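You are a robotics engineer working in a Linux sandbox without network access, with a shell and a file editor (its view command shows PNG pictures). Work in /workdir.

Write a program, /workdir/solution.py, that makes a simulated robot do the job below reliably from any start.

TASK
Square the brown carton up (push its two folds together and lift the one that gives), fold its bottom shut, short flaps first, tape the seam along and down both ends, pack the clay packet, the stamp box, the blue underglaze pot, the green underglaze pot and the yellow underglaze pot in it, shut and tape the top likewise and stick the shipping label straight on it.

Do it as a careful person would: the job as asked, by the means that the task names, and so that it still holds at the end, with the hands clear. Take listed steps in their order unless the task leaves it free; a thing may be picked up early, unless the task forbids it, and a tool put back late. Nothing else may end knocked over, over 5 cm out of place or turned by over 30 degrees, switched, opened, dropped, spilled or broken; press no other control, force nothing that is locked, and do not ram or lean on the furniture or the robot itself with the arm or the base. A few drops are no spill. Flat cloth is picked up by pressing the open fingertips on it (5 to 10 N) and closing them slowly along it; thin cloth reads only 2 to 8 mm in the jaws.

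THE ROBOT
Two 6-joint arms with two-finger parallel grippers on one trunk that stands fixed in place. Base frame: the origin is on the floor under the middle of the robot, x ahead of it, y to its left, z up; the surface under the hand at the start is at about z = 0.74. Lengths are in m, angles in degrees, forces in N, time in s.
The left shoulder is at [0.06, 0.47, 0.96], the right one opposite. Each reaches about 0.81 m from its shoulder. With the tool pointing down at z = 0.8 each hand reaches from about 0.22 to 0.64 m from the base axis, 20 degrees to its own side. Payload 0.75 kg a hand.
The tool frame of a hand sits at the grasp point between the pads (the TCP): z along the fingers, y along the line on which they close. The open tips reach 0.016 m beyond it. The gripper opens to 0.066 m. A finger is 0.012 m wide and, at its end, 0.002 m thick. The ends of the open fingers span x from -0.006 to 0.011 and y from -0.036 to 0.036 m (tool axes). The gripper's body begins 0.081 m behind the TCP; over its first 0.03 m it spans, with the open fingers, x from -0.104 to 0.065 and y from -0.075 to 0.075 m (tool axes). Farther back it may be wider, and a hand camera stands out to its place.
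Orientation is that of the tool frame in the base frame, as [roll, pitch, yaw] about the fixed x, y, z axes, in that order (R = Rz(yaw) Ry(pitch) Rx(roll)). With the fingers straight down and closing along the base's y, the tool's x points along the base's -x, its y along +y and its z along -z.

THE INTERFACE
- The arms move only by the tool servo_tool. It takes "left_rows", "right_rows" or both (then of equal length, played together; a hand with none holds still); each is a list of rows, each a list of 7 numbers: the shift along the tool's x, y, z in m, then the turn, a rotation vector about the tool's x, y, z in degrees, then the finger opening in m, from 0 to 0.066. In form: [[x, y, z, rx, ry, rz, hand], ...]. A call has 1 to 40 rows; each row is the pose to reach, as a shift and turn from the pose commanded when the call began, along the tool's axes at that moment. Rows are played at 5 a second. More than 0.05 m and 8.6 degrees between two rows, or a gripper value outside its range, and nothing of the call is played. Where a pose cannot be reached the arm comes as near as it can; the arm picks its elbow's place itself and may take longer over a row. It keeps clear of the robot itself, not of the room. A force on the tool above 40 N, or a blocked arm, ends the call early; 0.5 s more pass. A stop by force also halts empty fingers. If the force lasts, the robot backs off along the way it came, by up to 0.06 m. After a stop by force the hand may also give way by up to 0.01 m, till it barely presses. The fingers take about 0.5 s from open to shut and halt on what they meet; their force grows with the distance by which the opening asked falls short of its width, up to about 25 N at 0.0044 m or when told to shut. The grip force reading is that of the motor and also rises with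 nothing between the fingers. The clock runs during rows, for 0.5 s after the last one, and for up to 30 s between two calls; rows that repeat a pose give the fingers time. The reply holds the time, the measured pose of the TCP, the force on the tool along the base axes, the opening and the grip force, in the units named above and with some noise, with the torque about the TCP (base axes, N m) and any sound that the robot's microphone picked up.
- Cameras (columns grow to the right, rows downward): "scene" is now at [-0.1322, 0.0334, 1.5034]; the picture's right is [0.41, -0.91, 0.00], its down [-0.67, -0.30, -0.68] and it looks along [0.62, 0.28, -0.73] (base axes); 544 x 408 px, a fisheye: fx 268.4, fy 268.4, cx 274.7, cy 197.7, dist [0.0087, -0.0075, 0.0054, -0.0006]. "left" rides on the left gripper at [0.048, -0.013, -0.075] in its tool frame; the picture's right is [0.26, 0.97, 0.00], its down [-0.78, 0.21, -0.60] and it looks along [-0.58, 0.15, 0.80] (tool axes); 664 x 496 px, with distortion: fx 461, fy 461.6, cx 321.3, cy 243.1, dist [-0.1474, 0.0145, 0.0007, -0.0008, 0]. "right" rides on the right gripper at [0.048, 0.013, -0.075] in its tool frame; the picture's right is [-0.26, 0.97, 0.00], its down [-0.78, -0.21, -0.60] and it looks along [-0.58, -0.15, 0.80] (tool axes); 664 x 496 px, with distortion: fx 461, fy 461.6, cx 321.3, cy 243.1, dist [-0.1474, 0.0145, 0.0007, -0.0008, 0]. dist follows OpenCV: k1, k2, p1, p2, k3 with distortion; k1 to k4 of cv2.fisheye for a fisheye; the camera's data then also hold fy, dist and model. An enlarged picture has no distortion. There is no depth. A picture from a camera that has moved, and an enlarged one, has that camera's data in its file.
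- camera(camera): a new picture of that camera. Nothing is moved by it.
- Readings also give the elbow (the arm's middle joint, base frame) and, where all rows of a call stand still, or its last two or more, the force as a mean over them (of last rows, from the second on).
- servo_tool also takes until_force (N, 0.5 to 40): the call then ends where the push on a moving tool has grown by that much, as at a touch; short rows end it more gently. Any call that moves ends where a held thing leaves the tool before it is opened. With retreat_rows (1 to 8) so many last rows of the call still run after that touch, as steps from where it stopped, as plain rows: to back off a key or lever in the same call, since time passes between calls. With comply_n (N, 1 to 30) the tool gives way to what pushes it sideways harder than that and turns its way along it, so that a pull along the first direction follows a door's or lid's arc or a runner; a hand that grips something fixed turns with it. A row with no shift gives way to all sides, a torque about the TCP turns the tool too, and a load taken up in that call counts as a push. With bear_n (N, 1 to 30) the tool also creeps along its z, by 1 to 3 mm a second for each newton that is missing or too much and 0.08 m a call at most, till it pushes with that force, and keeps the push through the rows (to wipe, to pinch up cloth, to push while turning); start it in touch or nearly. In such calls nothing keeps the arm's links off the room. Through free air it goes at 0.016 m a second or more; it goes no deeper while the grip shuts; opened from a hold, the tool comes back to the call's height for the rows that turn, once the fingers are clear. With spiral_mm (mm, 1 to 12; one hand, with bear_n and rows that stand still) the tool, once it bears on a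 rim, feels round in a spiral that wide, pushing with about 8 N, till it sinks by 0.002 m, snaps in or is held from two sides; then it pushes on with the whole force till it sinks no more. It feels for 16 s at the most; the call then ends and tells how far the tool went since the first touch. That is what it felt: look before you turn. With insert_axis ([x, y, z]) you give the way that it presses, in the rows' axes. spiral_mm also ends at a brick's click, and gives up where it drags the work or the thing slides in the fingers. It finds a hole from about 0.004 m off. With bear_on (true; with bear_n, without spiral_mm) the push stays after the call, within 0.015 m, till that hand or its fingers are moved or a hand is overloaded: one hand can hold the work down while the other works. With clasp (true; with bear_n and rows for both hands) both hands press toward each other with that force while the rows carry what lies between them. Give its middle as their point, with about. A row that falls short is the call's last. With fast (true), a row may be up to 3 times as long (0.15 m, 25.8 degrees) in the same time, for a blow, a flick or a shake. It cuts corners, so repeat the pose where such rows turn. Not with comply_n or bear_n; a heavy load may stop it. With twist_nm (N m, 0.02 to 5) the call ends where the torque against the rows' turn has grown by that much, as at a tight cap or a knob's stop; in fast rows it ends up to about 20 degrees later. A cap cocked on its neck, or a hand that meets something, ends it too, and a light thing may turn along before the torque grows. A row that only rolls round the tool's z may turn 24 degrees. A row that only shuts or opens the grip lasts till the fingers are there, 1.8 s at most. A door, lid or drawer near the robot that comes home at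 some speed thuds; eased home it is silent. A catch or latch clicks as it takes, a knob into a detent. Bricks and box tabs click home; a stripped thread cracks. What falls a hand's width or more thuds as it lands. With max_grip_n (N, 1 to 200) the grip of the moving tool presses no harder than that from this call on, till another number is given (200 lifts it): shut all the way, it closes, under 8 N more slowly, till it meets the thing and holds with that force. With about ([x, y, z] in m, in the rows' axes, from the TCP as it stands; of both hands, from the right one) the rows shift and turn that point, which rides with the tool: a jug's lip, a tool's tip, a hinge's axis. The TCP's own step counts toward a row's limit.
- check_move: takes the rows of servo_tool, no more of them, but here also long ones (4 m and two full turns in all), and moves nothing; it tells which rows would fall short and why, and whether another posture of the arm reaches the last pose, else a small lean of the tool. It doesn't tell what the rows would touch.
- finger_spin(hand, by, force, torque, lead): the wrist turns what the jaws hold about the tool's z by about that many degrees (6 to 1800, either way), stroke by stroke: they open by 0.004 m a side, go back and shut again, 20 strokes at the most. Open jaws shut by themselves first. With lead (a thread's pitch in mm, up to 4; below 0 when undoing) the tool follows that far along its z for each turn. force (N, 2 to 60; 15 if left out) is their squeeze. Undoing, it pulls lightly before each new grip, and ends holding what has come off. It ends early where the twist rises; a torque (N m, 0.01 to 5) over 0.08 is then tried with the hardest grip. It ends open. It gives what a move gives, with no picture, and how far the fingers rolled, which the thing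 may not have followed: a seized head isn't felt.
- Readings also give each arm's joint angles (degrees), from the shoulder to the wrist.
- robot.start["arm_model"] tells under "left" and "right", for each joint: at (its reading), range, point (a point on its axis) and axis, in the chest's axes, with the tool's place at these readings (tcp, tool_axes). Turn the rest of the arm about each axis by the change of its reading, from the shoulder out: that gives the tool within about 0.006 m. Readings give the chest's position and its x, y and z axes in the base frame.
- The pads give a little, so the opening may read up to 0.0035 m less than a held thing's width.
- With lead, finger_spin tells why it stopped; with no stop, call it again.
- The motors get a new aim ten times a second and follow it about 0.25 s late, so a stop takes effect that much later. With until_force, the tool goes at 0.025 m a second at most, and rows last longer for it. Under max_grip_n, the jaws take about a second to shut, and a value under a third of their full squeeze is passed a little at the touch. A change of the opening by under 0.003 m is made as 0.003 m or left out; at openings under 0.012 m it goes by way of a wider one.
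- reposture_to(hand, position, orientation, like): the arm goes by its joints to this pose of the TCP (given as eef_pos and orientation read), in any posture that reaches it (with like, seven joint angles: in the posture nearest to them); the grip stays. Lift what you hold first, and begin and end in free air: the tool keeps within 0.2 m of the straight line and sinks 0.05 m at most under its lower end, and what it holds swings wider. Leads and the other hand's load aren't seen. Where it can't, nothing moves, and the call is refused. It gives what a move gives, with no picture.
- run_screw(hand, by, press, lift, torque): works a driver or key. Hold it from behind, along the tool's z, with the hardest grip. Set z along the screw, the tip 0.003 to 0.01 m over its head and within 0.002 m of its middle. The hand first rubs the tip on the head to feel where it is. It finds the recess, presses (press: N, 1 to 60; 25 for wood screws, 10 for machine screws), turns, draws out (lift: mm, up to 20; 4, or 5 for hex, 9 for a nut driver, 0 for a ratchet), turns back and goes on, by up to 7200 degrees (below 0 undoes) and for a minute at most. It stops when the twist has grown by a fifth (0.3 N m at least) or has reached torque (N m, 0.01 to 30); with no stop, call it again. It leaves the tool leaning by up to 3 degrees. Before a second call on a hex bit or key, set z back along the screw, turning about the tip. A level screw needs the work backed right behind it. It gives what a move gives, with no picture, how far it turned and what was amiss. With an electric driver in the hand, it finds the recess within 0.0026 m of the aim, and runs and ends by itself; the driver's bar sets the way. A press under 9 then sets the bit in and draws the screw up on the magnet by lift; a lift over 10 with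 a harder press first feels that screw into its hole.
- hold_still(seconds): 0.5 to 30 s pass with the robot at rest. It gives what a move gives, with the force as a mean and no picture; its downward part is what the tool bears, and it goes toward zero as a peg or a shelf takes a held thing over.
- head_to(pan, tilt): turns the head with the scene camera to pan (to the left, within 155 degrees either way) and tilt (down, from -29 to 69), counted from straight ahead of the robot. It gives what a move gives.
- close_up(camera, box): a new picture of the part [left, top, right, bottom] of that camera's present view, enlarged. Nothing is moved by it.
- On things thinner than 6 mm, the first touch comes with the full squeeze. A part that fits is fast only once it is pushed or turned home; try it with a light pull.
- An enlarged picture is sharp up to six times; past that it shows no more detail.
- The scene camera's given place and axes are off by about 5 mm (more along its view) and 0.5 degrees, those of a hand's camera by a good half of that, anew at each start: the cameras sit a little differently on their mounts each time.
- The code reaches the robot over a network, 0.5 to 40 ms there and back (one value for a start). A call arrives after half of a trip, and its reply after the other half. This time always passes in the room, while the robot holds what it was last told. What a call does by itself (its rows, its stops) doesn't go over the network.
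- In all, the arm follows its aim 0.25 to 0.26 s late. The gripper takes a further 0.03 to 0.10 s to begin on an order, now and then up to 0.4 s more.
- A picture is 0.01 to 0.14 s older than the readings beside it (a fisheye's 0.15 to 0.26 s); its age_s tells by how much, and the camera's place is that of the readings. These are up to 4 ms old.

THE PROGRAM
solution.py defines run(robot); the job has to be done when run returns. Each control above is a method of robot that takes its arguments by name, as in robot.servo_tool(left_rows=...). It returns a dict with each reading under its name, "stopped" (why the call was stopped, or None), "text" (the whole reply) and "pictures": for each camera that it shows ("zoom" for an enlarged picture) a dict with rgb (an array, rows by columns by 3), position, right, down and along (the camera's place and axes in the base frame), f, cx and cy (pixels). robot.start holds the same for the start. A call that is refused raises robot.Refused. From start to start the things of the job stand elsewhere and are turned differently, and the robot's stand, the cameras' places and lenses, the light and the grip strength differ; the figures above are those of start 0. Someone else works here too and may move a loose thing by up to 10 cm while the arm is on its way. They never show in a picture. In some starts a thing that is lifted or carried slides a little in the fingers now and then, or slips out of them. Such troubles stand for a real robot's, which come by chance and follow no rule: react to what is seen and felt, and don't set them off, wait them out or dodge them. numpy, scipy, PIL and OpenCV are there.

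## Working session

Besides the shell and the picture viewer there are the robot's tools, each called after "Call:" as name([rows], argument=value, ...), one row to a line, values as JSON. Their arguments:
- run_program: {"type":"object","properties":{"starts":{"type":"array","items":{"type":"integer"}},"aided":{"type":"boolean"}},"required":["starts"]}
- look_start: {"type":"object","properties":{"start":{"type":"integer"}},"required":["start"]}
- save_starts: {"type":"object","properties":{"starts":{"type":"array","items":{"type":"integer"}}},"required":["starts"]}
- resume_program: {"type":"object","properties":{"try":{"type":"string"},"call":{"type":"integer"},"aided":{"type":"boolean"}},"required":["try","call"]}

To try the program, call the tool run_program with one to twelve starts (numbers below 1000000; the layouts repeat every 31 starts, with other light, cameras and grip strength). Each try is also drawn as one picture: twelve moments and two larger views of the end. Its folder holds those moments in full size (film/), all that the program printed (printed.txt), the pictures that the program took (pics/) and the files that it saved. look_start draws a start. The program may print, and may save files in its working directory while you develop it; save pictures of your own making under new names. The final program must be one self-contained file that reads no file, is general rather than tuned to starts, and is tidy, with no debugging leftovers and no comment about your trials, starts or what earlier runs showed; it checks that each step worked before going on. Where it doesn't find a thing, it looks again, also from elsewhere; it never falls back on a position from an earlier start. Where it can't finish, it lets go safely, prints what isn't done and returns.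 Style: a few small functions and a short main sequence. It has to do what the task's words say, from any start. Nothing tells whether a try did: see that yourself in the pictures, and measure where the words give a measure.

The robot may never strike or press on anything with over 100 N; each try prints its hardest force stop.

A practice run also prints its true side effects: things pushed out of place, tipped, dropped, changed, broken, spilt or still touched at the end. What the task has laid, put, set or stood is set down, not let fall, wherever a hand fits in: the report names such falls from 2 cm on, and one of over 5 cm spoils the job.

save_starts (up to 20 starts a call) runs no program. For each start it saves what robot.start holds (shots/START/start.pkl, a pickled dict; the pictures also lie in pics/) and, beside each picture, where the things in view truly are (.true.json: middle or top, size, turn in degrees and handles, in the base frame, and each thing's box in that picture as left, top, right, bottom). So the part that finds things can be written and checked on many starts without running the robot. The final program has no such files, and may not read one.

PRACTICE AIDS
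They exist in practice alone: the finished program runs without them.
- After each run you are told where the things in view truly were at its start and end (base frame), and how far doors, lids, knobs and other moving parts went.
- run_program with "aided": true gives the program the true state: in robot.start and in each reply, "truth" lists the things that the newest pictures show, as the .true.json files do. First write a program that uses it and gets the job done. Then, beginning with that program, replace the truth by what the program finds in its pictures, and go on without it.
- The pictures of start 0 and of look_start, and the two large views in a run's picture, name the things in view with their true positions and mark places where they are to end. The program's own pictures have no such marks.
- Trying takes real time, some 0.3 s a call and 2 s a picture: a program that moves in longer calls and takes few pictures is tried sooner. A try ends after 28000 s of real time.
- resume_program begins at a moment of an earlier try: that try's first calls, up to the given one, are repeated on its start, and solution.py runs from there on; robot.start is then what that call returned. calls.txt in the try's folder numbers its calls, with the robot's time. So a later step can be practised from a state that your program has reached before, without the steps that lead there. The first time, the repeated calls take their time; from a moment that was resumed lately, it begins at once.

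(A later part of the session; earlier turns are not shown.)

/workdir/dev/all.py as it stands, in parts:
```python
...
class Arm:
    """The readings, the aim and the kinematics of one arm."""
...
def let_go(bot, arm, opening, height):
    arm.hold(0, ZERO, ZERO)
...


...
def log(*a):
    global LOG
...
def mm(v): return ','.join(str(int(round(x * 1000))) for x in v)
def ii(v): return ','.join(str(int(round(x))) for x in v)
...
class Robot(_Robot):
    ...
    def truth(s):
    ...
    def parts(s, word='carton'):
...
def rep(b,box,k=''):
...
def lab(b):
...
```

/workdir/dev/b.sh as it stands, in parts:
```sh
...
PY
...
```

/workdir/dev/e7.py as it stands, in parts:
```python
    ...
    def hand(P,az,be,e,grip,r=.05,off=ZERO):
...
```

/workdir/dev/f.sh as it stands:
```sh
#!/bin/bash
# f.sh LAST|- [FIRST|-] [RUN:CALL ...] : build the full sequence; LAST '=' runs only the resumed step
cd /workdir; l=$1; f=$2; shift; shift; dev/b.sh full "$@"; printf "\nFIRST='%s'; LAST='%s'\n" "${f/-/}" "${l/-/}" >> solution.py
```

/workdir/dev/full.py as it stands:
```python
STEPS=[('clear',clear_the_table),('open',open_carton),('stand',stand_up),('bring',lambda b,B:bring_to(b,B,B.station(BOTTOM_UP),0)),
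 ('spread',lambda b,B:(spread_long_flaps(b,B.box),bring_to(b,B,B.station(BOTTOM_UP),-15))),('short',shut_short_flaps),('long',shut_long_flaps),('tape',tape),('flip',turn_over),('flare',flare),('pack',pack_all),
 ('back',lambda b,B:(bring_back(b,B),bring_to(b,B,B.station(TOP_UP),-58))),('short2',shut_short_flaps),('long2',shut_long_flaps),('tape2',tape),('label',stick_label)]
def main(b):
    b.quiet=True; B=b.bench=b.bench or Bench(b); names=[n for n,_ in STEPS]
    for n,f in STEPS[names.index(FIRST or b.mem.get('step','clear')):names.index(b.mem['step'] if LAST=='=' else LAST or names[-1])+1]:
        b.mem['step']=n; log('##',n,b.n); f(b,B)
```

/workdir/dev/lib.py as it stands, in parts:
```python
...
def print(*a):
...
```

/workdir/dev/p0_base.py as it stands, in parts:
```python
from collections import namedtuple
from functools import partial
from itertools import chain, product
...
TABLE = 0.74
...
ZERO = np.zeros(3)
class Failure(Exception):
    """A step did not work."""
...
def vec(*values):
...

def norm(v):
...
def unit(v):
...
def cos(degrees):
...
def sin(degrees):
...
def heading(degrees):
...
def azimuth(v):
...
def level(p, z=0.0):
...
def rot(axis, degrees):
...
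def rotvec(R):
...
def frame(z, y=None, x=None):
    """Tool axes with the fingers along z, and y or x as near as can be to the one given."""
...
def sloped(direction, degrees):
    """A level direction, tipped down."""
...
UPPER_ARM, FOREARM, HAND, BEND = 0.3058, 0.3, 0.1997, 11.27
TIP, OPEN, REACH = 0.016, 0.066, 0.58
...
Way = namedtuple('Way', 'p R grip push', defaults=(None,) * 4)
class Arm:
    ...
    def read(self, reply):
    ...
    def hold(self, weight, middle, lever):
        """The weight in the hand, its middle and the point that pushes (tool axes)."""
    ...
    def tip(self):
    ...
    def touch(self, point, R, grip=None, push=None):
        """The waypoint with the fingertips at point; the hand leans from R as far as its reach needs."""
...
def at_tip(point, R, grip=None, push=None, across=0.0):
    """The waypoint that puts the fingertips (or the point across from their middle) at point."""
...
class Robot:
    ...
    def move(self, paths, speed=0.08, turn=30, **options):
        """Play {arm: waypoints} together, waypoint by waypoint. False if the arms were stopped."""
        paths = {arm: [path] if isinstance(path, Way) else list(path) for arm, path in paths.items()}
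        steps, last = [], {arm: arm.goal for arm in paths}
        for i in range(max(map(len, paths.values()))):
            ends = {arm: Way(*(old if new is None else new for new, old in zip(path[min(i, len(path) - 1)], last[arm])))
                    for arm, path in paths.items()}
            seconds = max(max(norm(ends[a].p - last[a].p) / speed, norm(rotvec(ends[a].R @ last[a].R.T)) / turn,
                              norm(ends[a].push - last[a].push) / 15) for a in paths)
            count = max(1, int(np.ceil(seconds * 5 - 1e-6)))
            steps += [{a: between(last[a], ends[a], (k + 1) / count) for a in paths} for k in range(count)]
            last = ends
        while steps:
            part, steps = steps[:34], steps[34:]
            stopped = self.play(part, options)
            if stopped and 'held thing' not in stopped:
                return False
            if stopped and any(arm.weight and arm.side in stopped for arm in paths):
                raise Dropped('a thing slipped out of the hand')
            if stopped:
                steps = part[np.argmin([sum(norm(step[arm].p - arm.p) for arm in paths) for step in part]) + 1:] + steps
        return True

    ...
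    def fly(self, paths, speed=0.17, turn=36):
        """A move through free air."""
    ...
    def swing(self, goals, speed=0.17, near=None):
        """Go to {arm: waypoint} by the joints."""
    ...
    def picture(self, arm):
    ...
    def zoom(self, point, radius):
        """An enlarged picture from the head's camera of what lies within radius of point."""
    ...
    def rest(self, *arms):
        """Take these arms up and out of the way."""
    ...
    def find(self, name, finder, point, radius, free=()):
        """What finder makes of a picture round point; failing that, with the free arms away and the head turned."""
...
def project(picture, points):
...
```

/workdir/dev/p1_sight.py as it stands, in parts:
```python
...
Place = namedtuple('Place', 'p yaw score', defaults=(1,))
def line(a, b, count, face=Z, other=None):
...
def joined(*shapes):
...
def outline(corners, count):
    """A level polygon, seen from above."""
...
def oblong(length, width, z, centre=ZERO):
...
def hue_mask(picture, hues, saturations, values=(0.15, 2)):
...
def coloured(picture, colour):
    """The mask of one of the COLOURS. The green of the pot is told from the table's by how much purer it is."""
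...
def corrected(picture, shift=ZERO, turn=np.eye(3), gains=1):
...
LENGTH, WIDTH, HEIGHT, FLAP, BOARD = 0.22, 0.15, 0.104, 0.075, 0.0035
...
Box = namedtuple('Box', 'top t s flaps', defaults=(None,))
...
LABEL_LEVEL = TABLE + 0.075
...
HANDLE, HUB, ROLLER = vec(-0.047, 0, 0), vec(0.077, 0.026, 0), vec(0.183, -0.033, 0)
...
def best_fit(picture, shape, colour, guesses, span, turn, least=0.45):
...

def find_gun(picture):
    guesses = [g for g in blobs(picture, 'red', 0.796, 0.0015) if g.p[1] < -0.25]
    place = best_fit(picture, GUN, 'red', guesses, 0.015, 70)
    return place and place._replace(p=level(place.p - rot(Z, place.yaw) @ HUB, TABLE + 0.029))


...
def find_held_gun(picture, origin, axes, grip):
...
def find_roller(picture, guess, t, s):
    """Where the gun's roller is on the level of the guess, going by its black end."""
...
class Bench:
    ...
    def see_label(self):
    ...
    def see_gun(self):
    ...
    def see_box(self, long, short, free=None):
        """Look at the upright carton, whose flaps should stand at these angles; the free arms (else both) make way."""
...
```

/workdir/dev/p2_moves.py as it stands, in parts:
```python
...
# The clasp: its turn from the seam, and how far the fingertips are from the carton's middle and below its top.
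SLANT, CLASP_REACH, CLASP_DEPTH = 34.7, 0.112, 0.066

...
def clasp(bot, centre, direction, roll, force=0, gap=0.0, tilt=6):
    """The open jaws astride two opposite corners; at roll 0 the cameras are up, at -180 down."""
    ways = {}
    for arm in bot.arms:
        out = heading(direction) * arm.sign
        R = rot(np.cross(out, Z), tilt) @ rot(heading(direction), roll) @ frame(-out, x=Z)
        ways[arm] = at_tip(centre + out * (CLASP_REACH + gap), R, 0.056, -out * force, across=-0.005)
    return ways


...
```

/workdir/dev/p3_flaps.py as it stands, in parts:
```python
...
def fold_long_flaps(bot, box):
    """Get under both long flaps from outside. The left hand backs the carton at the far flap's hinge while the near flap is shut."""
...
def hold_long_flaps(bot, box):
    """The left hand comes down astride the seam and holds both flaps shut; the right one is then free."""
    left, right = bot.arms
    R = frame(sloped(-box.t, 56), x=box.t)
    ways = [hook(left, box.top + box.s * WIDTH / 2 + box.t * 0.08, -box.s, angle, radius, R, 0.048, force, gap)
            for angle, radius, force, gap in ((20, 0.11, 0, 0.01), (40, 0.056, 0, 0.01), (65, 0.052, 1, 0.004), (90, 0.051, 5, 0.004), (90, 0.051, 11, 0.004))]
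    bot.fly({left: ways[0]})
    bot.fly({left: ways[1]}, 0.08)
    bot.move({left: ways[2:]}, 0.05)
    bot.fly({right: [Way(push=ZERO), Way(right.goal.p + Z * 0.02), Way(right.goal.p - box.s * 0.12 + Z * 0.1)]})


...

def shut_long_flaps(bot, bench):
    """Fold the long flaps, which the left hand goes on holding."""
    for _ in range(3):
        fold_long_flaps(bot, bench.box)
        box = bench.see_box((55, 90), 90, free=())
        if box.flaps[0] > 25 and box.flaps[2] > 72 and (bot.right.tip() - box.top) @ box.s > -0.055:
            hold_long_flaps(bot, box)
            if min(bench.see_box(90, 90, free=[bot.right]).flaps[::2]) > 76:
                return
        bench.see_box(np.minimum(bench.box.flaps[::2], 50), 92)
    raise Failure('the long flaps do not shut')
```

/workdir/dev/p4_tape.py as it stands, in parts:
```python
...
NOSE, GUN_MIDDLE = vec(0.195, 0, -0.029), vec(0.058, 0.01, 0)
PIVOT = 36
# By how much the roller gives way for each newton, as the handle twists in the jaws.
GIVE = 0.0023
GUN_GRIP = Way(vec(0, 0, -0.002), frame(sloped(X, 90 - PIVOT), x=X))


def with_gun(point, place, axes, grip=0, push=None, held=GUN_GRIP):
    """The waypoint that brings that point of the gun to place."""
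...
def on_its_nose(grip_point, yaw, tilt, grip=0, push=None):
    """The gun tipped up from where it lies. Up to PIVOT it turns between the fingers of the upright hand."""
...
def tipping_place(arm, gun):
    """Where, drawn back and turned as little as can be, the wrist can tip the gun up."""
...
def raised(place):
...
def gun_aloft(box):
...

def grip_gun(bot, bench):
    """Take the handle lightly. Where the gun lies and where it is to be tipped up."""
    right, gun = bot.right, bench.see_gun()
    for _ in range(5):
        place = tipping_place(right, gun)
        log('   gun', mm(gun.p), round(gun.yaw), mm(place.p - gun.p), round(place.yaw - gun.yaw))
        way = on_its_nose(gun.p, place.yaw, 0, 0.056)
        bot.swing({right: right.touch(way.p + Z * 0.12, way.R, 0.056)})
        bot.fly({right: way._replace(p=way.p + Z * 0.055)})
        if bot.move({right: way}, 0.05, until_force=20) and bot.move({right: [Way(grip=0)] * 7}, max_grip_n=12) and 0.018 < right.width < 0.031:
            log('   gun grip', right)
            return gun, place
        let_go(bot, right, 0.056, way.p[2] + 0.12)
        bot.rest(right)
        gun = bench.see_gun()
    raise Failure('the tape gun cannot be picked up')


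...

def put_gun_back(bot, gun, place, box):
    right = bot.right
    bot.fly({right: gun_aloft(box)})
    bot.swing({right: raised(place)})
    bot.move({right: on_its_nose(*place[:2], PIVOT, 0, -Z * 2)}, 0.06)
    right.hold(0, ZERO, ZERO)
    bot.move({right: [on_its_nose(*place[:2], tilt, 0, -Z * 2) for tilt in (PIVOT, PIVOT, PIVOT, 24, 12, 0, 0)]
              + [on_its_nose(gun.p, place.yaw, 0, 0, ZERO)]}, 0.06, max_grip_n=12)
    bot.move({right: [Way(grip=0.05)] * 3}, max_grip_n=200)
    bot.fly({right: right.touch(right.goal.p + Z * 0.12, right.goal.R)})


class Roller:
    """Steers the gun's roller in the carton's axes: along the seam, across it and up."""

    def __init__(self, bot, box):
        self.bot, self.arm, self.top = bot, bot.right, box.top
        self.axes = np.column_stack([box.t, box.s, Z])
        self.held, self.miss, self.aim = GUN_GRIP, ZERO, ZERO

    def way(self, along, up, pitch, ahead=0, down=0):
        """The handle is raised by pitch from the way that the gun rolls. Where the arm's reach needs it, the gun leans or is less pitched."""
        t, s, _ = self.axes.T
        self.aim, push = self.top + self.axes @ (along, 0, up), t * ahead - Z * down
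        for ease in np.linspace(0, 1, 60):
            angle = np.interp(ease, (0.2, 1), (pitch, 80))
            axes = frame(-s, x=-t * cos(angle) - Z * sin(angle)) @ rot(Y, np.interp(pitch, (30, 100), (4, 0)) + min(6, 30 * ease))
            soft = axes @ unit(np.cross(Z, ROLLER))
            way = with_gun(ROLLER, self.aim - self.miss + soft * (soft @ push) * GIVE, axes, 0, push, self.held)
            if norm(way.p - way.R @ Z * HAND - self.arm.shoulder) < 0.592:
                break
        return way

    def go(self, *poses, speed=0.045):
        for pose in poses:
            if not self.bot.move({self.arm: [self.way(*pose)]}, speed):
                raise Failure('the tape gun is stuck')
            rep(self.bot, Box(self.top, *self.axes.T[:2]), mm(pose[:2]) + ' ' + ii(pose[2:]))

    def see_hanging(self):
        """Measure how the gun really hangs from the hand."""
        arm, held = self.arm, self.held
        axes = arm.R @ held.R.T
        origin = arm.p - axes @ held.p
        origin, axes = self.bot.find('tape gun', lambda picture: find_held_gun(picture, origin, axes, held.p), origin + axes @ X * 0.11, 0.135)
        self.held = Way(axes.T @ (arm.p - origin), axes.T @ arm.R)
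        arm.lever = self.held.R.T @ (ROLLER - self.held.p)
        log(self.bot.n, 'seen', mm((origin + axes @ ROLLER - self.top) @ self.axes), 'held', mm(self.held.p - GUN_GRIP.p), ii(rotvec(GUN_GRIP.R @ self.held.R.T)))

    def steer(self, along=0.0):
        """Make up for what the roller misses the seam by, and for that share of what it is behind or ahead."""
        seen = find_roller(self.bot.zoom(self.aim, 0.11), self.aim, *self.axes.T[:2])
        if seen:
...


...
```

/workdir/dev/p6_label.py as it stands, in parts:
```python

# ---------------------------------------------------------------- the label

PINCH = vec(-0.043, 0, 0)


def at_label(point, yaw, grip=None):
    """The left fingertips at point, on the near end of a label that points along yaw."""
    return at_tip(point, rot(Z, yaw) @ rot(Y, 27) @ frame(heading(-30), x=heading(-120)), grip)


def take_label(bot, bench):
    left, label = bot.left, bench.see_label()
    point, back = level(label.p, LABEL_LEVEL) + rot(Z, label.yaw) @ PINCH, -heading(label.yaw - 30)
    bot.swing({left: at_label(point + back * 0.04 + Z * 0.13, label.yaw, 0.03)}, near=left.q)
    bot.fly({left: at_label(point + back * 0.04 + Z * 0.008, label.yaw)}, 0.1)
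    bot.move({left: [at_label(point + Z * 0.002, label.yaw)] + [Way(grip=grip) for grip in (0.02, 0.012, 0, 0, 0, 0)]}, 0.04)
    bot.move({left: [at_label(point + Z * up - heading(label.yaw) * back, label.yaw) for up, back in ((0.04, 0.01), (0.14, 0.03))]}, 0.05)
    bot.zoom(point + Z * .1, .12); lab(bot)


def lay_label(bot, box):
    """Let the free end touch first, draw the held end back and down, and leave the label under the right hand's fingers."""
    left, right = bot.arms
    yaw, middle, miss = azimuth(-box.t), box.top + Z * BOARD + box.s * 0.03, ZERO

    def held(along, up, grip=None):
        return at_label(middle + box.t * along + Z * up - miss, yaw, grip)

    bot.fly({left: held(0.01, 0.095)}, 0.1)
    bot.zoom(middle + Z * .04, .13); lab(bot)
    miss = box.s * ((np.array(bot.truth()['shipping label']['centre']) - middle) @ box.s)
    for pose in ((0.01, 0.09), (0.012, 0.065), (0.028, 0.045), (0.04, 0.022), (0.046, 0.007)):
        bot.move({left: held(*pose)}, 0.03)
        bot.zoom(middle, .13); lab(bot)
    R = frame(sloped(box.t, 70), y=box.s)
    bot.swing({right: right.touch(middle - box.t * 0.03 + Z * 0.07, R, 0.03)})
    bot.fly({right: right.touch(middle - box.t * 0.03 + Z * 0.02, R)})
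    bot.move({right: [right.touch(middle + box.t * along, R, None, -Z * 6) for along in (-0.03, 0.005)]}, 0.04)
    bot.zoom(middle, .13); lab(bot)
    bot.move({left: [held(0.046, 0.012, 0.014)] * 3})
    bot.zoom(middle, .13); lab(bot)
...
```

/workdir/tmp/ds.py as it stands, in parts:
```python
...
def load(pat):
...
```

```bash
cd /workdir; tail -12 runs/100_start7/log.txt | cut -c1-250; tail -8 runs/100_start7/printed.txt | cut -c1-250; cat dev/k.sh; cat dev/mockx.py | head -60
```

```text
127,-40 60,-5 pv 5 7 true 132,-14,-51 be 64 read 118,-2,-45 w 235 l:107,-9,-60
170,-40 60 pv 11 3 true 169,5,-47 be 62 read 170,-3,-43 w 225 l:107,-9,-60
170,70 75 pv 11 3 true 171,3,59 be 77 read 169,-2,63 w 225 l:107,-9,-60
## flip 212
   score 0.103 95,96,90,92
213 box 391,-100,927 138 skew -3 err 1,1 -1,-1 95,96,90,92 fb=90 rb=97
   clasp L p351,24,867 e-9,-7,4 r-1,0,-2 f-12,24,7 w42 q45,38,118,143,65,26 | R p429,-236,860 e7,-6,-2 r0,0,-2 f12,-17,-5 w41 q6,44,104,82,88,44 |
   T bb=90 bw=92 lb=97 lt=0 lw=88 rb=97 rt=0 rw=88 ('342,-169,871', -35.0, 90) ('386,-106,921', -35.0, None)
   ! 217 turn_over stopped in row 28 (left hand): the held thing left the tool; the commanded pose is now the measured one
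217 L p351,91,987 e0,0,0 r0,0,0 f0,1,1 w40 q35,13,127,122,58,-57 | R p409,-176,995 e0,0,0 r0,0,0 f-1,-2,1 w40 q14,22,110,90,82,-42 |
   ! jump 218 left 0 35,13,127,122,58,-57 35,13,127,123,58,39
   ! jump 218 right 0 14,22,110,90,82,-42 15,22,110,89,82,54
  File "solution.py", line 215, in call
    reply = getattr(self.api, name)(**arguments)
           ~~~~~~~~~~~~^^
Refused: the rows must be a list of 1 to 40 entries
#!/bin/bash
cd /workdir; python3 dev/mock.py $1 2>&1 | sed 's/! wrist right min q5 1[0-9] step [23][0-9] \[[^]]*\]//g; s/  */ /g' | cut -c1-${W:-260} | awk '{ if (NF>2) print; else ok=ok" "$1":"$2 } END {print "ok" ok}'
def slide(bot,flat,goal,spots,f=S.__dict__.setdefault('slide0',S.slide_flat)): f(bot,flat,goal,spots); bot.bench.flat=goal
S.slide_flat=slide
def st(s,*a):
    s.bot.rest(*s.bot.arms); s.k=getattr(s,'k',0)+1; s.tube=s.tube._replace(angle=32 if s.k==1 else 89); return s.tube
S.Bench.see_tube=st; S.Bench.tube=S.Bench.box=None
def sb(s,l,h,free=None): s.bot.rest(*(s.bot.arms if free is None else free)); s.box=s.box._replace(flaps=np.array([l,h]*2)); return s.box
S.Bench.see_box=sb
S.rep=lambda *a:None





S.Roller.see_hanging=S.Roller.steer=lambda *a:None
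S.Robot.st=lambda *a:None
S.far_view=lambda *a:None
def sb(s,l,h,free=None):
    s.bot.rest(*(s.bot.arms if free is None else free)); f,n=np.broadcast_to(l,2); n=-50 if n==-58 else n; s.box=s.box._replace(flaps=np.array([f,h,n,h])); return s.box
S.Bench.see_box=sb
def gg(bot,bench,f=S.__dict__.setdefault('gg0',S.grip_gun)):
    r=S.Arm.read
    def rd(s,x): r(s,x); s.width=.025
    S.Arm.read=rd
    try: return f(bot,bench)
    finally: S.Arm.read=r
S.grip_gun=gg
S.Bench.see_label=lambda s:s.label
S.lab=lambda *a:None
S.Robot.truth=lambda s:{'shipping label':{'centre':s.bench.box.top+s.bench.box.s*.03}} if s.mem.get('step')=='label' else {}
```

```bash
cd /workdir; ls runs/100_start7/film | tail -4; cat runs/100_start7/printed.txt | head -5 | cut -c1-200; python3 - <<'E'
import cv2,glob,numpy as np
fs=sorted(glob.glob('runs/100_start7/film/*.png'))[-2:]
cv2.imwrite('tmp/m.png',np.hstack([cv2.resize(cv2.imread(f),(640,480)) for f in fs]))
E
grep -h "held thing" runs/10[0-3]*/log.txt runs/099*/log.txt | cut -c1-90 | sed 's/; the comm.*//'
```

```text
08_294s.png
09_302s.png
10_375s.png
11_455s.png
Traceback (most recent call last):
```

View /workdir/tmp/m.png

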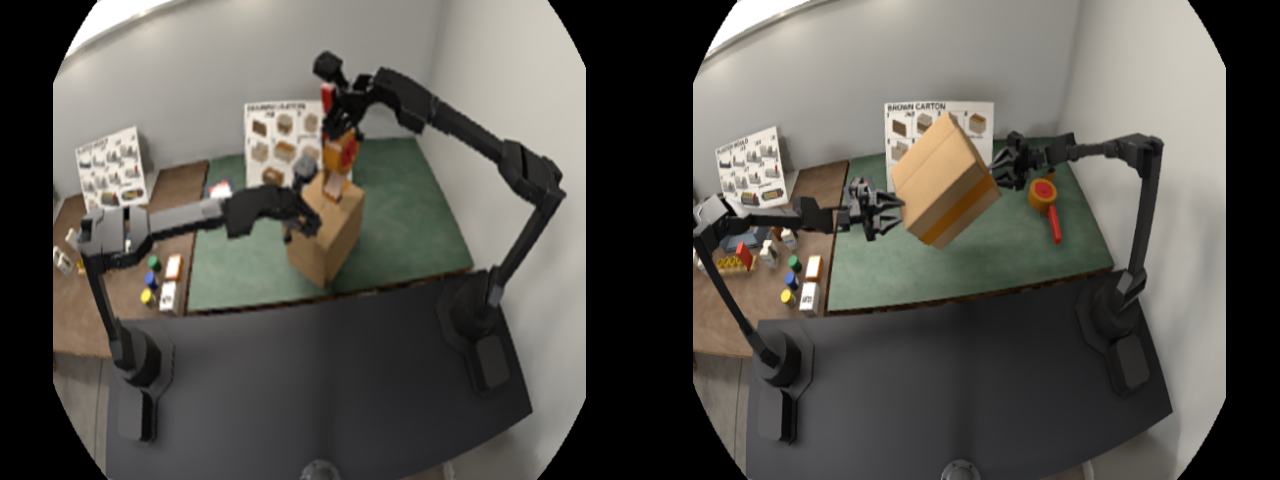

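```bash
cd /workdir; python3 - <<'E'
import re
def sub(f,a,b,c=1):
    s=open(f).read(); assert s.count(a)>=1,(f,a); open(f,'w').write(s.replace(a,b))
sub('dev/p0_base.py','part, steps = steps[:34], steps[34:]','part, steps = steps[:32], steps[32:]')
sub('dev/p0_base.py','''                steps = part[np.argmin([sum(norm(step[arm].p - arm.p) for arm in paths) for step in part]) + 1:] + steps''',
'''                misses = [sum(norm(step[arm].p - arm.p) + norm(step[arm].R - arm.R) / 10 for arm in paths) for step in part]
                steps = part[np.argmin(misses) + 1:] + steps''')
sub('dev/p2_flat.py' if 'CLASP_REACH, CLASP_DEPTH' in open('dev/p2_flat.py').read() else 'dev/p2_moves.py','34.7, 0.112, 0.066','34.7, 0.107, 0.066')
sub('dev/p2_moves.py','R, 0.056, -out * force, across=-0.005)','R, OPEN, -out * force, across=-0.006)')
s=open('dev/p4_tape.py').read()
i=s.index('class Roller:')
s=s[:i]+'''class Roller:
    """Steers the gun's roller in the carton's axes: along the seam, across it and up."""

    def __init__(self, bot, box):
        self.bot, self.arm, self.top = bot, bot.right, box.top
        self.axes = np.column_stack([box.t, box.s, Z])
        self.held, self.miss, self.aim, self.strayed = GUN_GRIP, ZERO, ZERO, 0

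    def way(self, along, up, pitch, ahead=0, down=0):
        """The handle is raised by pitch from the way that the gun rolls. Where the arm's reach needs it, the gun leans or is less pitched."""
        t, s, _ = self.axes.T
        self.aim, push = self.top + self.axes @ (along, 0, up), t * ahead - Z * down
        for ease in np.linspace(0, 1, 60):
            angle = np.interp(ease, (0.2, 1), (pitch, 80))
            axes = frame(-s, x=-t * cos(angle) - Z * sin(angle)) @ rot(Y, np.interp(pitch, (30, 100), (4, 1)) + min(6, 30 * ease))
            soft = axes @ unit(np.cross(Z, ROLLER))
            way = with_gun(ROLLER, self.aim - self.miss + soft * (soft @ push) * GIVE, axes, 0, push, self.held)
            if norm(way.p - way.R @ Z * HAND - self.arm.shoulder) < 0.592:
                break
        return way

    def go(self, *poses, speed=0.045):
        """What is heard on the way: tape that comes off the roll rips, and snaps where it parts."""
        self.bot.heard = []
        for pose in poses:
            if not self.bot.move({self.arm: [self.way(*pose)]}, speed):
                raise Failure('the tape gun is stuck')
            rep(self.bot, Box(self.top, *self.axes.T[:2]), mm(pose[:2]) + ' ' + ii(pose[2:]))
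        return self.bot.heard

    def see_hanging(self):
        """Measure how the gun really hangs from the hand."""
        arm, held = self.arm, self.held
        axes = arm.R @ held.R.T
        origin = arm.p - axes @ held.p
        origin, axes = self.bot.find('tape gun', lambda picture: find_held_gun(picture, origin, axes, held.p), origin + axes @ X * 0.11, 0.135)
        self.held = Way(axes.T @ (arm.p - origin), axes.T @ arm.R)
        arm.lever = self.held.R.T @ (ROLLER - self.held.p)
        log(self.bot.n, 'seen', mm((origin + axes @ ROLLER - self.top) @ self.axes), 'held', mm(self.held.p - GUN_GRIP.p), ii(rotvec(GUN_GRIP.R @ self.held.R.T)))

    def follow(self, along, pitch, share=0.0):
        """Roll on along the top. Then make up for the height felt, for what the roller is seen to miss the seam by, and for that share of its lag."""
        arm, sounds = self.arm, self.go((along, ROLLER_RADIUS, pitch, 1, 9))
        self.miss = self.miss - Z * 0.7 * (arm.p - arm.goal.p + (arm.R - arm.goal.R) @ arm.lever)[2]
        seen = find_roller(self.bot.zoom(self.aim, 0.11), self.aim, *self.axes.T[:2])
        if seen:
            off = (seen.p - self.aim) @ self.axes
            self.miss, self.strayed = self.miss + self.axes @ (off * (share, 0.7, 0)), max(self.strayed, abs(off[1]))
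        log(self.bot.n, 'seen', mm((seen.p - self.top) @ self.axes) if seen else '0 no', 'miss', mm(self.miss @ self.axes))
        return sounds


def roll_tape(bot, box):
    """Up the far end, along the seam and down the near end, the left hand keeping the carton shut and in place. True if one strip lies all the way."""
    left, right = bot.arms
    roller, slant = Roller(bot, box), frame(sloped(rot(Z, -54) @ -box.t, 48), x=-X)
    bot.fly({right: roller.way(-0.1, 0.06, 110)}, 0.12)
    for _ in range(2):
        roller.see_hanging()
        bot.fly({right: roller.way(-0.11, 0.05, 110)}, 0.05)
    roller.go((-0.155, 0.04, 115), (-0.15, -0.042, 134), speed=0.1)
    roller.go((-0.126, -0.042, 134), (-0.125, -0.032, 134, 9))
    start = roller.go((-0.125, 0.002, 130, 8))
    top = roller.go((-0.125, 0.008, 124, 1), (-0.12, 0.034, 116), (-0.092, 0.028, 108))
    top = top + roller.follow(-0.092, 103) + roller.follow(-0.055, 94) + roller.follow(-0.015, 84)
    bot.fly({left: [Way(push=ZERO), Way(left.goal.p + Z * 0.03 + box.t * 0.02), Way(left.goal.p + Z * 0.05 + box.t * 0.06 + box.s * 0.12),
                    left.touch(box.top + box.s * 0.16 + Z * 0.05, slant, 0)]})
    top += roller.follow(0.025, 74) + roller.follow(0.06, 67, 0.6) + roller.follow(0.085, 63, 0.8)
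    top += roller.go((0.102, ROLLER_RADIUS, 61, 1, 8), (0.108, 0.014, 60, 0, 1), (0.118, 0.024, 50), (0.124, 0.022, 30))
    spot = box.top - box.t * 0.03 + box.s * 0.03
    bot.fly({left: left.touch(spot + Z * 0.04, slant)})
    bot.move({left: left.touch(spot + Z * 0.003, slant, 0, -Z * 15)}, 0.04)
    top += roller.go((0.137, 0.01, 28), (0.137, -0.014, 24), (0.126, -0.016, 23))
    end = roller.go((0.126, -0.02, 23, -6), (0.126, -0.045, 23, -6))
    roller.go((0.126, -0.045, 45, -5), (0.126, -0.045, 60, -4))
    roller.go((0.17, -0.04, 60), (0.17, 0.07, 75), speed=0.1)
    bot.fly({left: [Way(push=ZERO), Way(left.goal.p + Z * 0.03), Way(left.goal.p + Z * 0.1 + Y * 0.15)]})
    log('   strip', start, 'snap' in top, end, round(roller.strayed, 3))
    return 'rip' in start and 'rip' in end and 'snap' not in start + top + end and roller.strayed < 0.018


def tape(bot, bench):
    """One stroke of the gun over the flaps that the left hand holds shut. True if it went well."""
    box = bench.box._replace(top=bench.box.top + Z * BOARD)
    gun, place = take_gun(bot, bench)
    try:
        return roll_tape(bot, box)
    finally:
        if bot.right.width > 0.015:
            put_gun_back(bot, gun, place, box)


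def seal(bot, bench):
    """Shut the long flaps and tape them, till a whole strip holds them."""
    for _ in range(4):
        shut_long_flaps(bot, bench)
        if tape(bot, bench) & (min(bench.see_box(90, 90).flaps[::2]) > 78):
            return
    raise Failure('the tape does not hold')
'''
a=s.index('def grip_gun'); b=s.index('def put_gun_back')
s=s[:a]+'''def try_gun(bot, gun, place):
    """Take the handle lightly, tip the gun up on its nose, grip it hard and lift it."""
    right, way = bot.right, on_its_nose(gun.p, place.yaw, 0, 0.056)
    bot.swing({right: right.touch(way.p + Z * 0.12, way.R, 0.056)})
    bot.fly({right: way._replace(p=way.p + Z * 0.055)})
    if not (bot.move({right: way}, 0.05, until_force=20) and bot.move({right: [Way(grip=0)] * 7}, max_grip_n=12) and 0.018 < right.width < 0.031):
        return False
    bot.move({right: [on_its_nose(*place[:2], tilt, 0, Z * 2.5) for tilt in (1, 12, 24, PIVOT)]}, 0.06)
    bot.move({right: [Way()] * 4}, max_grip_n=200)
    right.hold(4.5, *(GUN_GRIP.R.T @ (point - GUN_GRIP.p) for point in (GUN_MIDDLE, ROLLER)))
    with suppress(Dropped):
        bot.fly({right: raised(place)}, 0.1)
    return right.width > 0.015


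def take_gun(bot, bench):
    """Where the gun lay, and where it was tipped up."""
    right, home = bot.right, None
    for _ in range(5):
        gun = bench.see_gun()
        place = tipping_place(right, gun)
        log('   gun', mm(gun.p), round(gun.yaw), mm(place.p - gun.p), round(place.yaw - gun.yaw))
        if try_gun(bot, gun, place):
            bot.swing({right: gun_aloft(bench.box)})
            return (gun, place) if home is None else (home, tipping_place(right, home))
        if right.weight and home is None:
            home = gun
        let_go(bot, right, 0.056, TABLE + 0.16)
        bot.rest(right)
    raise Failure('the tape gun cannot be picked up')


'''+s[b:]
s=s.replace('GIVE = 0.0023\n','GIVE = 0.0023\nROLLER_RADIUS = 0.012\n')
open('dev/p4_tape.py','w').write(s)
sub('dev/p0_base.py','from functools import','from contextlib import suppress\nfrom functools import')
sub('dev/p3_flaps.py','''    """The left hand comes down astride the seam and holds both flaps shut; the right one is then free."""
    left, right = bot.arms
''','''    """The left hand comes down astride the seam and holds both flaps shut."""
    left = bot.left
''')
sub('dev/p3_flaps.py','''    bot.fly({right: [Way(push=ZERO), Way(right.goal.p + Z * 0.02), Way(right.goal.p - box.s * 0.12 + Z * 0.1)]})
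''','')
s=open('dev/p3_flaps.py').read(); i=s.index('def shut_long_flaps')
s=s[:i]+'''def shut_long_flaps(bot, bench):
    """Fold the long flaps, which the left hand goes on holding."""
    right = bot.right
    for _ in range(4):
        if min(bench.box.flaps[::2]) > 70:
            hold_long_flaps(bot, bench.box)
        else:
            fold_long_flaps(bot, bench.box)
            box = bench.see_box((55, 90), 90, free=())
            if box.flaps[0] > 25 and box.flaps[2] > 72 and (right.tip() - box.top) @ box.s > -0.055 and right.tip()[2] < box.top[2] + 0.025:
                hold_long_flaps(bot, box)
            bot.fly({right: [Way(push=ZERO), Way(right.goal.p + Z * 0.02), Way(right.goal.p - box.s * 0.12 + Z * 0.1)]})
        if bot.left.goal.push[2] < -5 and min(bench.see_box(90, 90, free=[right]).flaps[::2]) > 76:
            return
        bench.see_box(np.minimum(bench.box.flaps[::2], 50), 92)
    raise Failure('the long flaps do not shut')
'''
open('dev/p3_flaps.py','w').write(s)
open('dev/p6_label.py','w').write('''

# ---------------------------------------------------------------- the label

# In the label's axes, whose x points away from the hand: where it is pinched, and its corner as it hangs from the fingertips.
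PINCH, HELD_CORNER = vec(-0.043, 0, 0), vec(-0.012, -0.038, 0.007)
# The joint angles near which the left hand lies level.
LEVEL_POSTURE = vec(30, 40, 100, -30, -35, -50)


def at_label(point, yaw, grip=None):
    """The left fingertips at point, on the near end of a label that points along yaw."""
    return at_tip(point, rot(Z, yaw) @ rot(Y, 31) @ frame(heading(-42), x=heading(48)), grip)


def take_label(bot, label):
    left, point, back = bot.left, level(label.p, LABEL_LEVEL) + rot(Z, label.yaw) @ PINCH, -heading(label.yaw - 42)
    bot.swing({left: at_label(point + back * 0.04 + Z * 0.13, label.yaw, 0.03)}, near=LEVEL_POSTURE)
    bot.fly({left: at_label(point + back * 0.04 + Z * 0.008, label.yaw)}, 0.1)
    bot.move({left: [at_label(point + Z * 0.002, label.yaw)] + [Way(grip=grip) for grip in (0.02, 0.012, 0, 0, 0, 0)]}, 0.04)
    bot.zoom(point, .1); lab(bot)
    bot.move({left: [at_label(point + Z * up - heading(label.yaw) * back, label.yaw) for up, back in ((0.04, 0.01), (0.15, 0.03))]}, 0.05)
    lab(bot)


def aim_label(bot, middle, yaw):
    """Hold the label over middle. The place and the yaw to aim at, so that it really is there; None if the hand is empty."""
    aim = Place(middle, yaw)
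    for gain in (0.5, 0.3):
        hover = rot(Z, yaw) @ vec(-0.01, 0, 0.1)
        bot.fly({bot.left: at_label(aim.p + hover, aim.yaw)}, 0.1)
        corner = middle + hover + rot(Z, yaw) @ HELD_CORNER
        seen = find_held_label(bot.zoom(corner, 0.1), corner, yaw)
        lab(bot); log('   label', seen and (mm((seen.p - corner) @ rot(Z, yaw)), round(seen.yaw - yaw, 1), round(seen.score, 2)))
        if not seen:
            return None
        aim = Place(aim.p - level(seen.p - corner), aim.yaw - (seen.yaw - yaw) * (gain if abs(seen.yaw - yaw) < 7 else 0.9))
    return aim


def lay_label(bot, box, middle, aim):
    """Let the free end touch first, draw the held end back and down, and leave the label under the right hand's fingers."""
    left, right = bot.arms

    def held(along, up, grip=None):
        return at_label(aim.p + box.t * along + Z * up, aim.yaw, grip)

    def dab(along, up=0.0):
        return right.touch(middle + box.t * along + Z * up, frame(sloped(box.t, 70), y=box.s), 0.042, -Z * 7 * (up == 0))

    bot.move({left: [held(0.012, 0.065), held(0.028, 0.045), held(0.04, 0.022), held(0.046, 0.008)]}, 0.03)
    bot.zoom(middle, .13); lab(bot)
    bot.swing({right: dab(-0.02, 0.08)})
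    bot.fly({right: dab(-0.02, 0.02)})
    bot.move({right: [dab(-0.02, 0.001), dab(-0.02)]}, 0.04)
    bot.move({left: [held(0.046, 0.012, 0.014)] * 3})
    bot.move({left: held(0.08, 0.014)}, 0.03)
    bot.fly({left: held(0.11, 0.12)})
    bot.zoom(middle, .13); lab(bot)
    last = -0.02
    for along in (0.002, 0.024, 0.046, -0.044):
        bot.move({right: [dab(last, 0.001), dab(last, 0.018), dab(along, 0.018), dab(along, 0.001), dab(along), dab(along)]}, 0.05)
        last = along
    bot.move({right: [dab(last, 0.001), dab(last, 0.06)]})


def stick_label(bot, bench):
    """Lay the label lengthwise on the far half of the top, as the instruction sheet shows it."""
    for _ in range(4):
        box = bench.see_box(90, 90)
        middle, yaw = box.top + Z * BOARD + box.s * 0.03, azimuth(-box.t)
        take_label(bot, bench.see_label())
        aim = aim_label(bot, middle, yaw)
        if aim:
            lay_label(bot, box, middle, aim)
            return check_label(bot, bench.see_box(90, 90))
    raise Failure('the label cannot be picked up')


def check_label(bot, box):
    guess = Place(box.top + box.s * 0.03, azimuth(-box.t))
    shape = outline(oblong(0.114, 0.076, box.top[2] + BOARD), 10)
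    label = bot.find('label on the carton', lambda picture: best_fit(paper(picture), shape, 'white', [guess], 0.04, 25, 0.55), box.top, 0.16)
    lab(bot); log('   stuck', mm((label.p - box.top) @ np.column_stack([box.t, box.s])), round(label.yaw - guess.yaw, 1), round(label.score, 2))
    if abs(label.yaw - guess.yaw) > 10:
        raise Failure('the label is not straight')
''')
sub('dev/p1_sight.py','''def find_gun(picture):''','''def paper(picture):
    """The picture with the label all white, print and all, and the rest dark."""
    mask = (hue_mask(picture, (0, 360), (0, 0.2), (0.5, 2)) | coloured(picture, 'red')).astype(np.uint8)
    size = int(0.012 * picture['f'])
    mask = cv2.morphologyEx(mask, cv2.MORPH_CLOSE, cv2.getStructuringElement(cv2.MORPH_ELLIPSE, (size, size)))
    return dict(picture, rgb=np.dstack([mask * 200 + 50] * 3))


def find_held_label(picture, corner, yaw):
    """The near right corner of the label that hangs from the left hand."""
    at, droop = Z * corner[2], sloped(X, 36)
    shape = joined(line(at, at + Y * 0.03, 12), line(at, at + droop * 0.025, 6))
    shape = shape._replace(body=np.array([at + droop * a + Y * b for a, b in product((0.003, 0.012), (0.003, 0.012, 0.024))]))
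    return best_fit(paper(picture), shape, 'white', [Place(corner, yaw)], 0.024, 20, 0.62)


def find_gun(picture):''')
sub('dev/full.py',"('long',shut_long_flaps),('tape',tape),","('long',seal),")
sub('dev/full.py',"('long2',shut_long_flaps),('tape2',tape),","('long2',seal),")
sub('dev/full.py',"    for n,f in STEPS[","    if b.mem.get('step','').startswith('tape'):\n        log('## tape'); log('   strip ok',tape(b,B)); B.see_box(90,90); b.mem['step']='label' if b.mem['step']=='tape2' else 'flip'\n        if LAST=='=': return\n    for n,f in STEPS[")
E
cat > tmp/tl.py <<'E'
import sys; sys.path.insert(0,'tmp')
for f in('p0_base','p1_sight'): exec(open(f'dev/{f}.py').read())
import pickle
f=open('runs/103_start22/truth.pkl','rb'); R=[]
while 1:
    try: R.append(pickle.load(f))
    except EOFError: break
ims=[]
for r in R:
    if r['cam']=='zoom' and r['n']>=445:
        pic=corrected(dict(r['pic'],rgb=cv2.imdecode(r['pic']['rgb'],1)),*r['correction']); p,Rm=r['arms'][0][:2]; tip=p+Rm@Z*TIP
        if tip[2]>.9 and tip[1]<0:
            c=tip+rot(Z,-44)@vec(-.012,-.038,.007); s=find_held_label(pic,c,-44); print(r['n'],pic['f'],s and ((s.p-c)@rot(Z,-44)*1000,s.yaw,s.score))
            im=paper(pic)['rgb'].astype(np.uint8).copy()
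            if s: cv2.circle(im,project(pic,level(s.p,c[2]))[0].astype(int),4,(0,0,255),-1)
            ims.append(cv2.resize(im,(300,300)))
pic=corrected(dict(r['pic'],rgb=cv2.imdecode(r['pic']['rgb'],1)),*r['correction']); print(best_fit(paper(pic),outline(oblong(.114,.076,.8545),10),'white',[Place(vec(.4,-.07,0),-44)],.04,25,.55)); ims.append(cv2.resize(paper(pic)['rgb'].astype(np.uint8),(300,300)))
cv2.imwrite('tmp/m.png',np.hstack(ims))
E
python3 tmp/tl.py
```

```text
450 1651.5 (array([ -14.12415521,   -9.23425141, -211.50422109]), np.float64(-51.286529), np.float64(0.7659371793270111))
452 1722.2 (array([ -15.44244396,  -15.58905587, -211.84625341]), np.float64(-54.686908), np.float64(0.7582343220710754))
454 1722.2 (array([ -13.00494062,  -14.25388334, -188.02127985]), np.float64(-53.229602), np.float64(0.7540471653143564))
456 1722.2 (array([  -9.74024909,  -14.82700468, -167.17384855]), np.float64(-45.457306), np.float64(0.7620286395152409))
Place(p=array([ 0.390099, -0.053797,  0.74    ]), yaw=np.float64(-45.163821), score=np.float64(0.7745503187179565))
```

View /workdir/tmp/m.png

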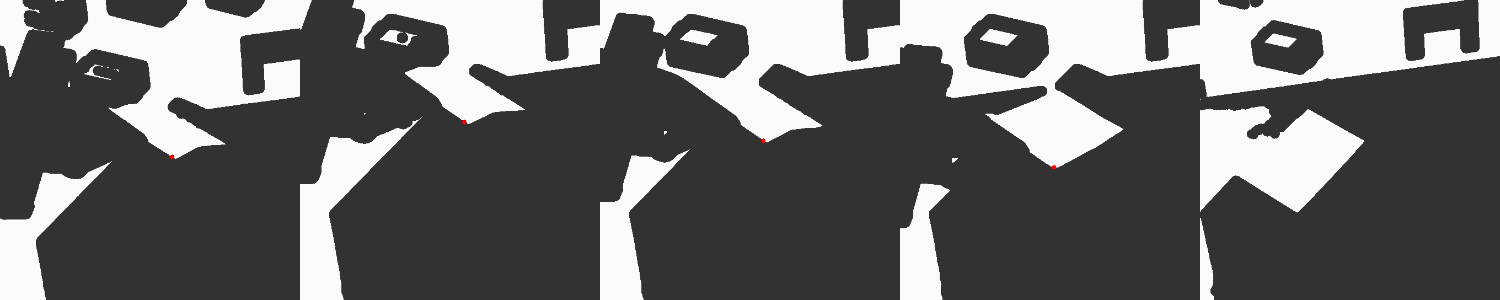

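```bash
cd /workdir; python3 - <<'E'
def sub(f,a,b,c=1):
    s=open(f).read(); assert s.count(a)>=1,(f,a); open(f,'w').write(s.replace(a,b))
sub('dev/p1_sight.py',"mask = (hue_mask(picture, (0, 360), (0, 0.2), (0.5, 2)) | coloured(picture, 'red')).astype(np.uint8)","pale = hue_mask(picture, (0, 360), (0, 0.2), (0.5, 2)) & ~hue_mask(picture, (80, 175), (0.09, 1))\n    mask = (pale | coloured(picture, 'red')).astype(np.uint8)")
sub('dev/p6_label.py',"    for gain in (0.5, 0.3):\n","    for _ in range(2):\n")
sub('dev/p6_label.py',"        aim = Place(aim.p - level(seen.p - corner), aim.yaw - (seen.yaw - yaw) * (gain if abs(seen.yaw - yaw) < 7 else 0.9))","        twist = seen.yaw - yaw + CORNER_DROOP\n        aim = Place(aim.p - level(seen.p - corner), aim.yaw - twist * (abs(twist) > 9))")
sub('dev/p6_label.py',"# The joint angles near","# By so many degrees the hanging label's near edge looks turned, as its corner sags.\nCORNER_DROOP = 6\n# The joint angles near")
E
cat >> dev/mockx.py <<'E'
def tg(bot,*a,f=S.__dict__.setdefault('tg0',S.tape)):
    r=S.Arm.read
    def rd(s,x): r(s,x); s.width=.025
    S.Arm.read=rd
    try: f(bot,*a); return True
    finally: S.Arm.read=r
S.tape=tg
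S.Roller.follow=lambda s,a,p,k=0: s.go((a,.012,p,1,9))
S.find_held_label=lambda p,c,y:S.Place(c,y-6)
S.check_label=lambda bot,box:None
E
sed -i '/^def gg/,/^S.grip_gun=gg/d' dev/mockx.py; dev/f.sh - -; time dev/k.sh all
```

```text
12 859s ! wrist left min q5 12 step 38 [('stick_label', 1738), ('aim_label', 1695)]
19 811s ! wrist left min q5 11 step 31 [('stick_label', 1738), ('aim_label', 1695)]
21 849s ! wrist left min q5 12 step 32 [('stick_label', 1738), ('aim_label', 1695)]
ok 0:834s 1:835s 2:833s 3:818s 4:828s 5:809s 6:811s 7:795s 8:811s 9:837s 10:790s 11:815s 13:808s 14:816s 15:816s 16:811s 17:826s 18:861s 20:831s 22:794s 23:816s 24:807s 25:816s 26:807s 27:814s 28:833s 29:794s 30:807s
real	5m56.005s
user	5m42.298s
sys	0m1.383s
```

```bash
cd /workdir; nproc; sed -i 's/        bot.fly({bot.left: at_label(aim.p + hover, aim.yaw)}, 0.1)/        bot.swing({bot.left: at_label(aim.p + hover, aim.yaw)}, 0.1, LEVEL_POSTURE)/' dev/p6_label.py; dev/f.sh - - 100_start5:394 100_start22:382
```

```text
2
/workdir/runs/100_start5 394 tape2
/workdir/runs/100_start22 382 tape2
```

Call:
resume_program(try="100_start22", call=382, aided=true)

```text
start 22: the program ran to its end; ended at 993 s after 89 calls; force stops 0; side effects: none; picture: runs/104_start22/film.png
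truly, at the start (base frame, m): brown carton middle [0.429, -0.042, 0.742], turned -90.0 degrees; clay packet middle [0.393, 0.279, 0.759], turned 7.0 degrees; brown carton inside top [0.38, -0.042, 0.818], turned -90.0 degrees; stamp box middle [0.492, 0.137, 0.756], turned -51.0 degrees; blue underglaze pot middle [0.34, 0.128, 0.763], turned -78.0 degrees; green underglaze pot middle [0.501, 0.263, 0.763], turned 10.0 degrees; yellow underglaze pot middle [0.318, 0.215, 0.763], turned 116.0 degrees; shipping label middle [0.613, 0.182, 0.815], turned -79.0 degrees; brown carton left bottom flap middle [0.339, -0.007, 0.748], turned to 0.0 degrees (shut 90.0, open 0.0); brown carton front bottom flap middle [0.335, -0.042, 0.742], turned to 0.0 degrees (shut 90.0, open 0.0); label feeder middle [0.639, 0.186, 0.777], turned -79.0 degrees; brown carton left wall middle [0.429, -0.007, 0.748], turned to 2.0 degrees (shut 90.0, open 0.0); brown carton back bottom flap middle [0.335, -0.192, 0.751], turned to 0.0 degrees (shut 90.0, open 0.0); brown carton left top flap middle [0.519, -0.007, 0.748], turned to 0.0 degrees (shut 90.0, open 0.0); brown carton back wall middle [0.429, -0.192, 0.751], turned to 178.0 degrees (shut 90.0, open 0.0); middle mould piece middle [0.5, 0.579, 0.779], turned -85.0 degrees
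truly, at the end (base frame, m): brown carton middle [0.442, -0.045, 0.797], turned -43.0 degrees; shipping label middle [0.433, -0.091, 0.855], turned -136.0 degrees; red tape gun middle [0.468, -0.485, 0.769], turned -18.0 degrees; middle mould piece middle [0.5, 0.579, 0.779], turned -85.0 degrees; middle mould piece middle [0.435, 0.664, 0.779], turned -98.0 degrees; brown carton back top flap middle [0.368, -0.134, 0.853], turned to 90.3 degrees (shut 90.0, open 0.0); brown carton right top flap middle [0.445, -0.155, 0.846], turned to 94.5 degrees (shut 90.0, open 0.0); brown carton back wall middle [0.342, -0.162, 0.797], turned to 92.5 degrees (shut 90.0, open 0.0); pressure block middle [0.545, 0.665, 0.775], turned -86.0 degrees; red wedge middle [0.425, 0.786, 0.797], turned -90.0 degrees; brown carton right wall middle [0.474, -0.18, 0.797], turned to 87.5 degrees (shut 90.0, open 0.0)
truly, parts that move: brown carton left bottom flap turns from 90 (shut) to 0 (open) degrees: 0 at the start, 0 to 89.7 on the way, 89.7 at the end; brown carton front bottom flap turns from 90 (shut) to 0 (open) degrees: 0 at the start, 0 to 0 on the way, 0 at the end; brown carton left wall turns from 90 (shut) to 0 (open) degrees: 2 at the start, 2 to 87.5 on the way, 87.5 at the end; brown carton back bottom flap turns from 90 (shut) to 0 (open) degrees: 0 at the start, 0 to 0 on the way, 0 at the end; brown carton left top flap turns from 90 (shut) to 0 (open) degrees: 0 at the start, 0 to 91.8 on the way, 90 at the end; brown carton back wall turns from 90 (shut) to 0 (open) degrees: 178 at the start, 92.5 to 178 on the way, 92.5 at the end; brown carton front top flap turns from 90 (shut) to 0 (open) degrees: 88.4 at the start, 88.4 to 90.3 on the way, 90.3 at the end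; brown carton back top flap turns from 90 (shut) to 0 (open) degrees: 90.5 at the start, 90.2 to 90.5 on the way, 90.3 at the end
```

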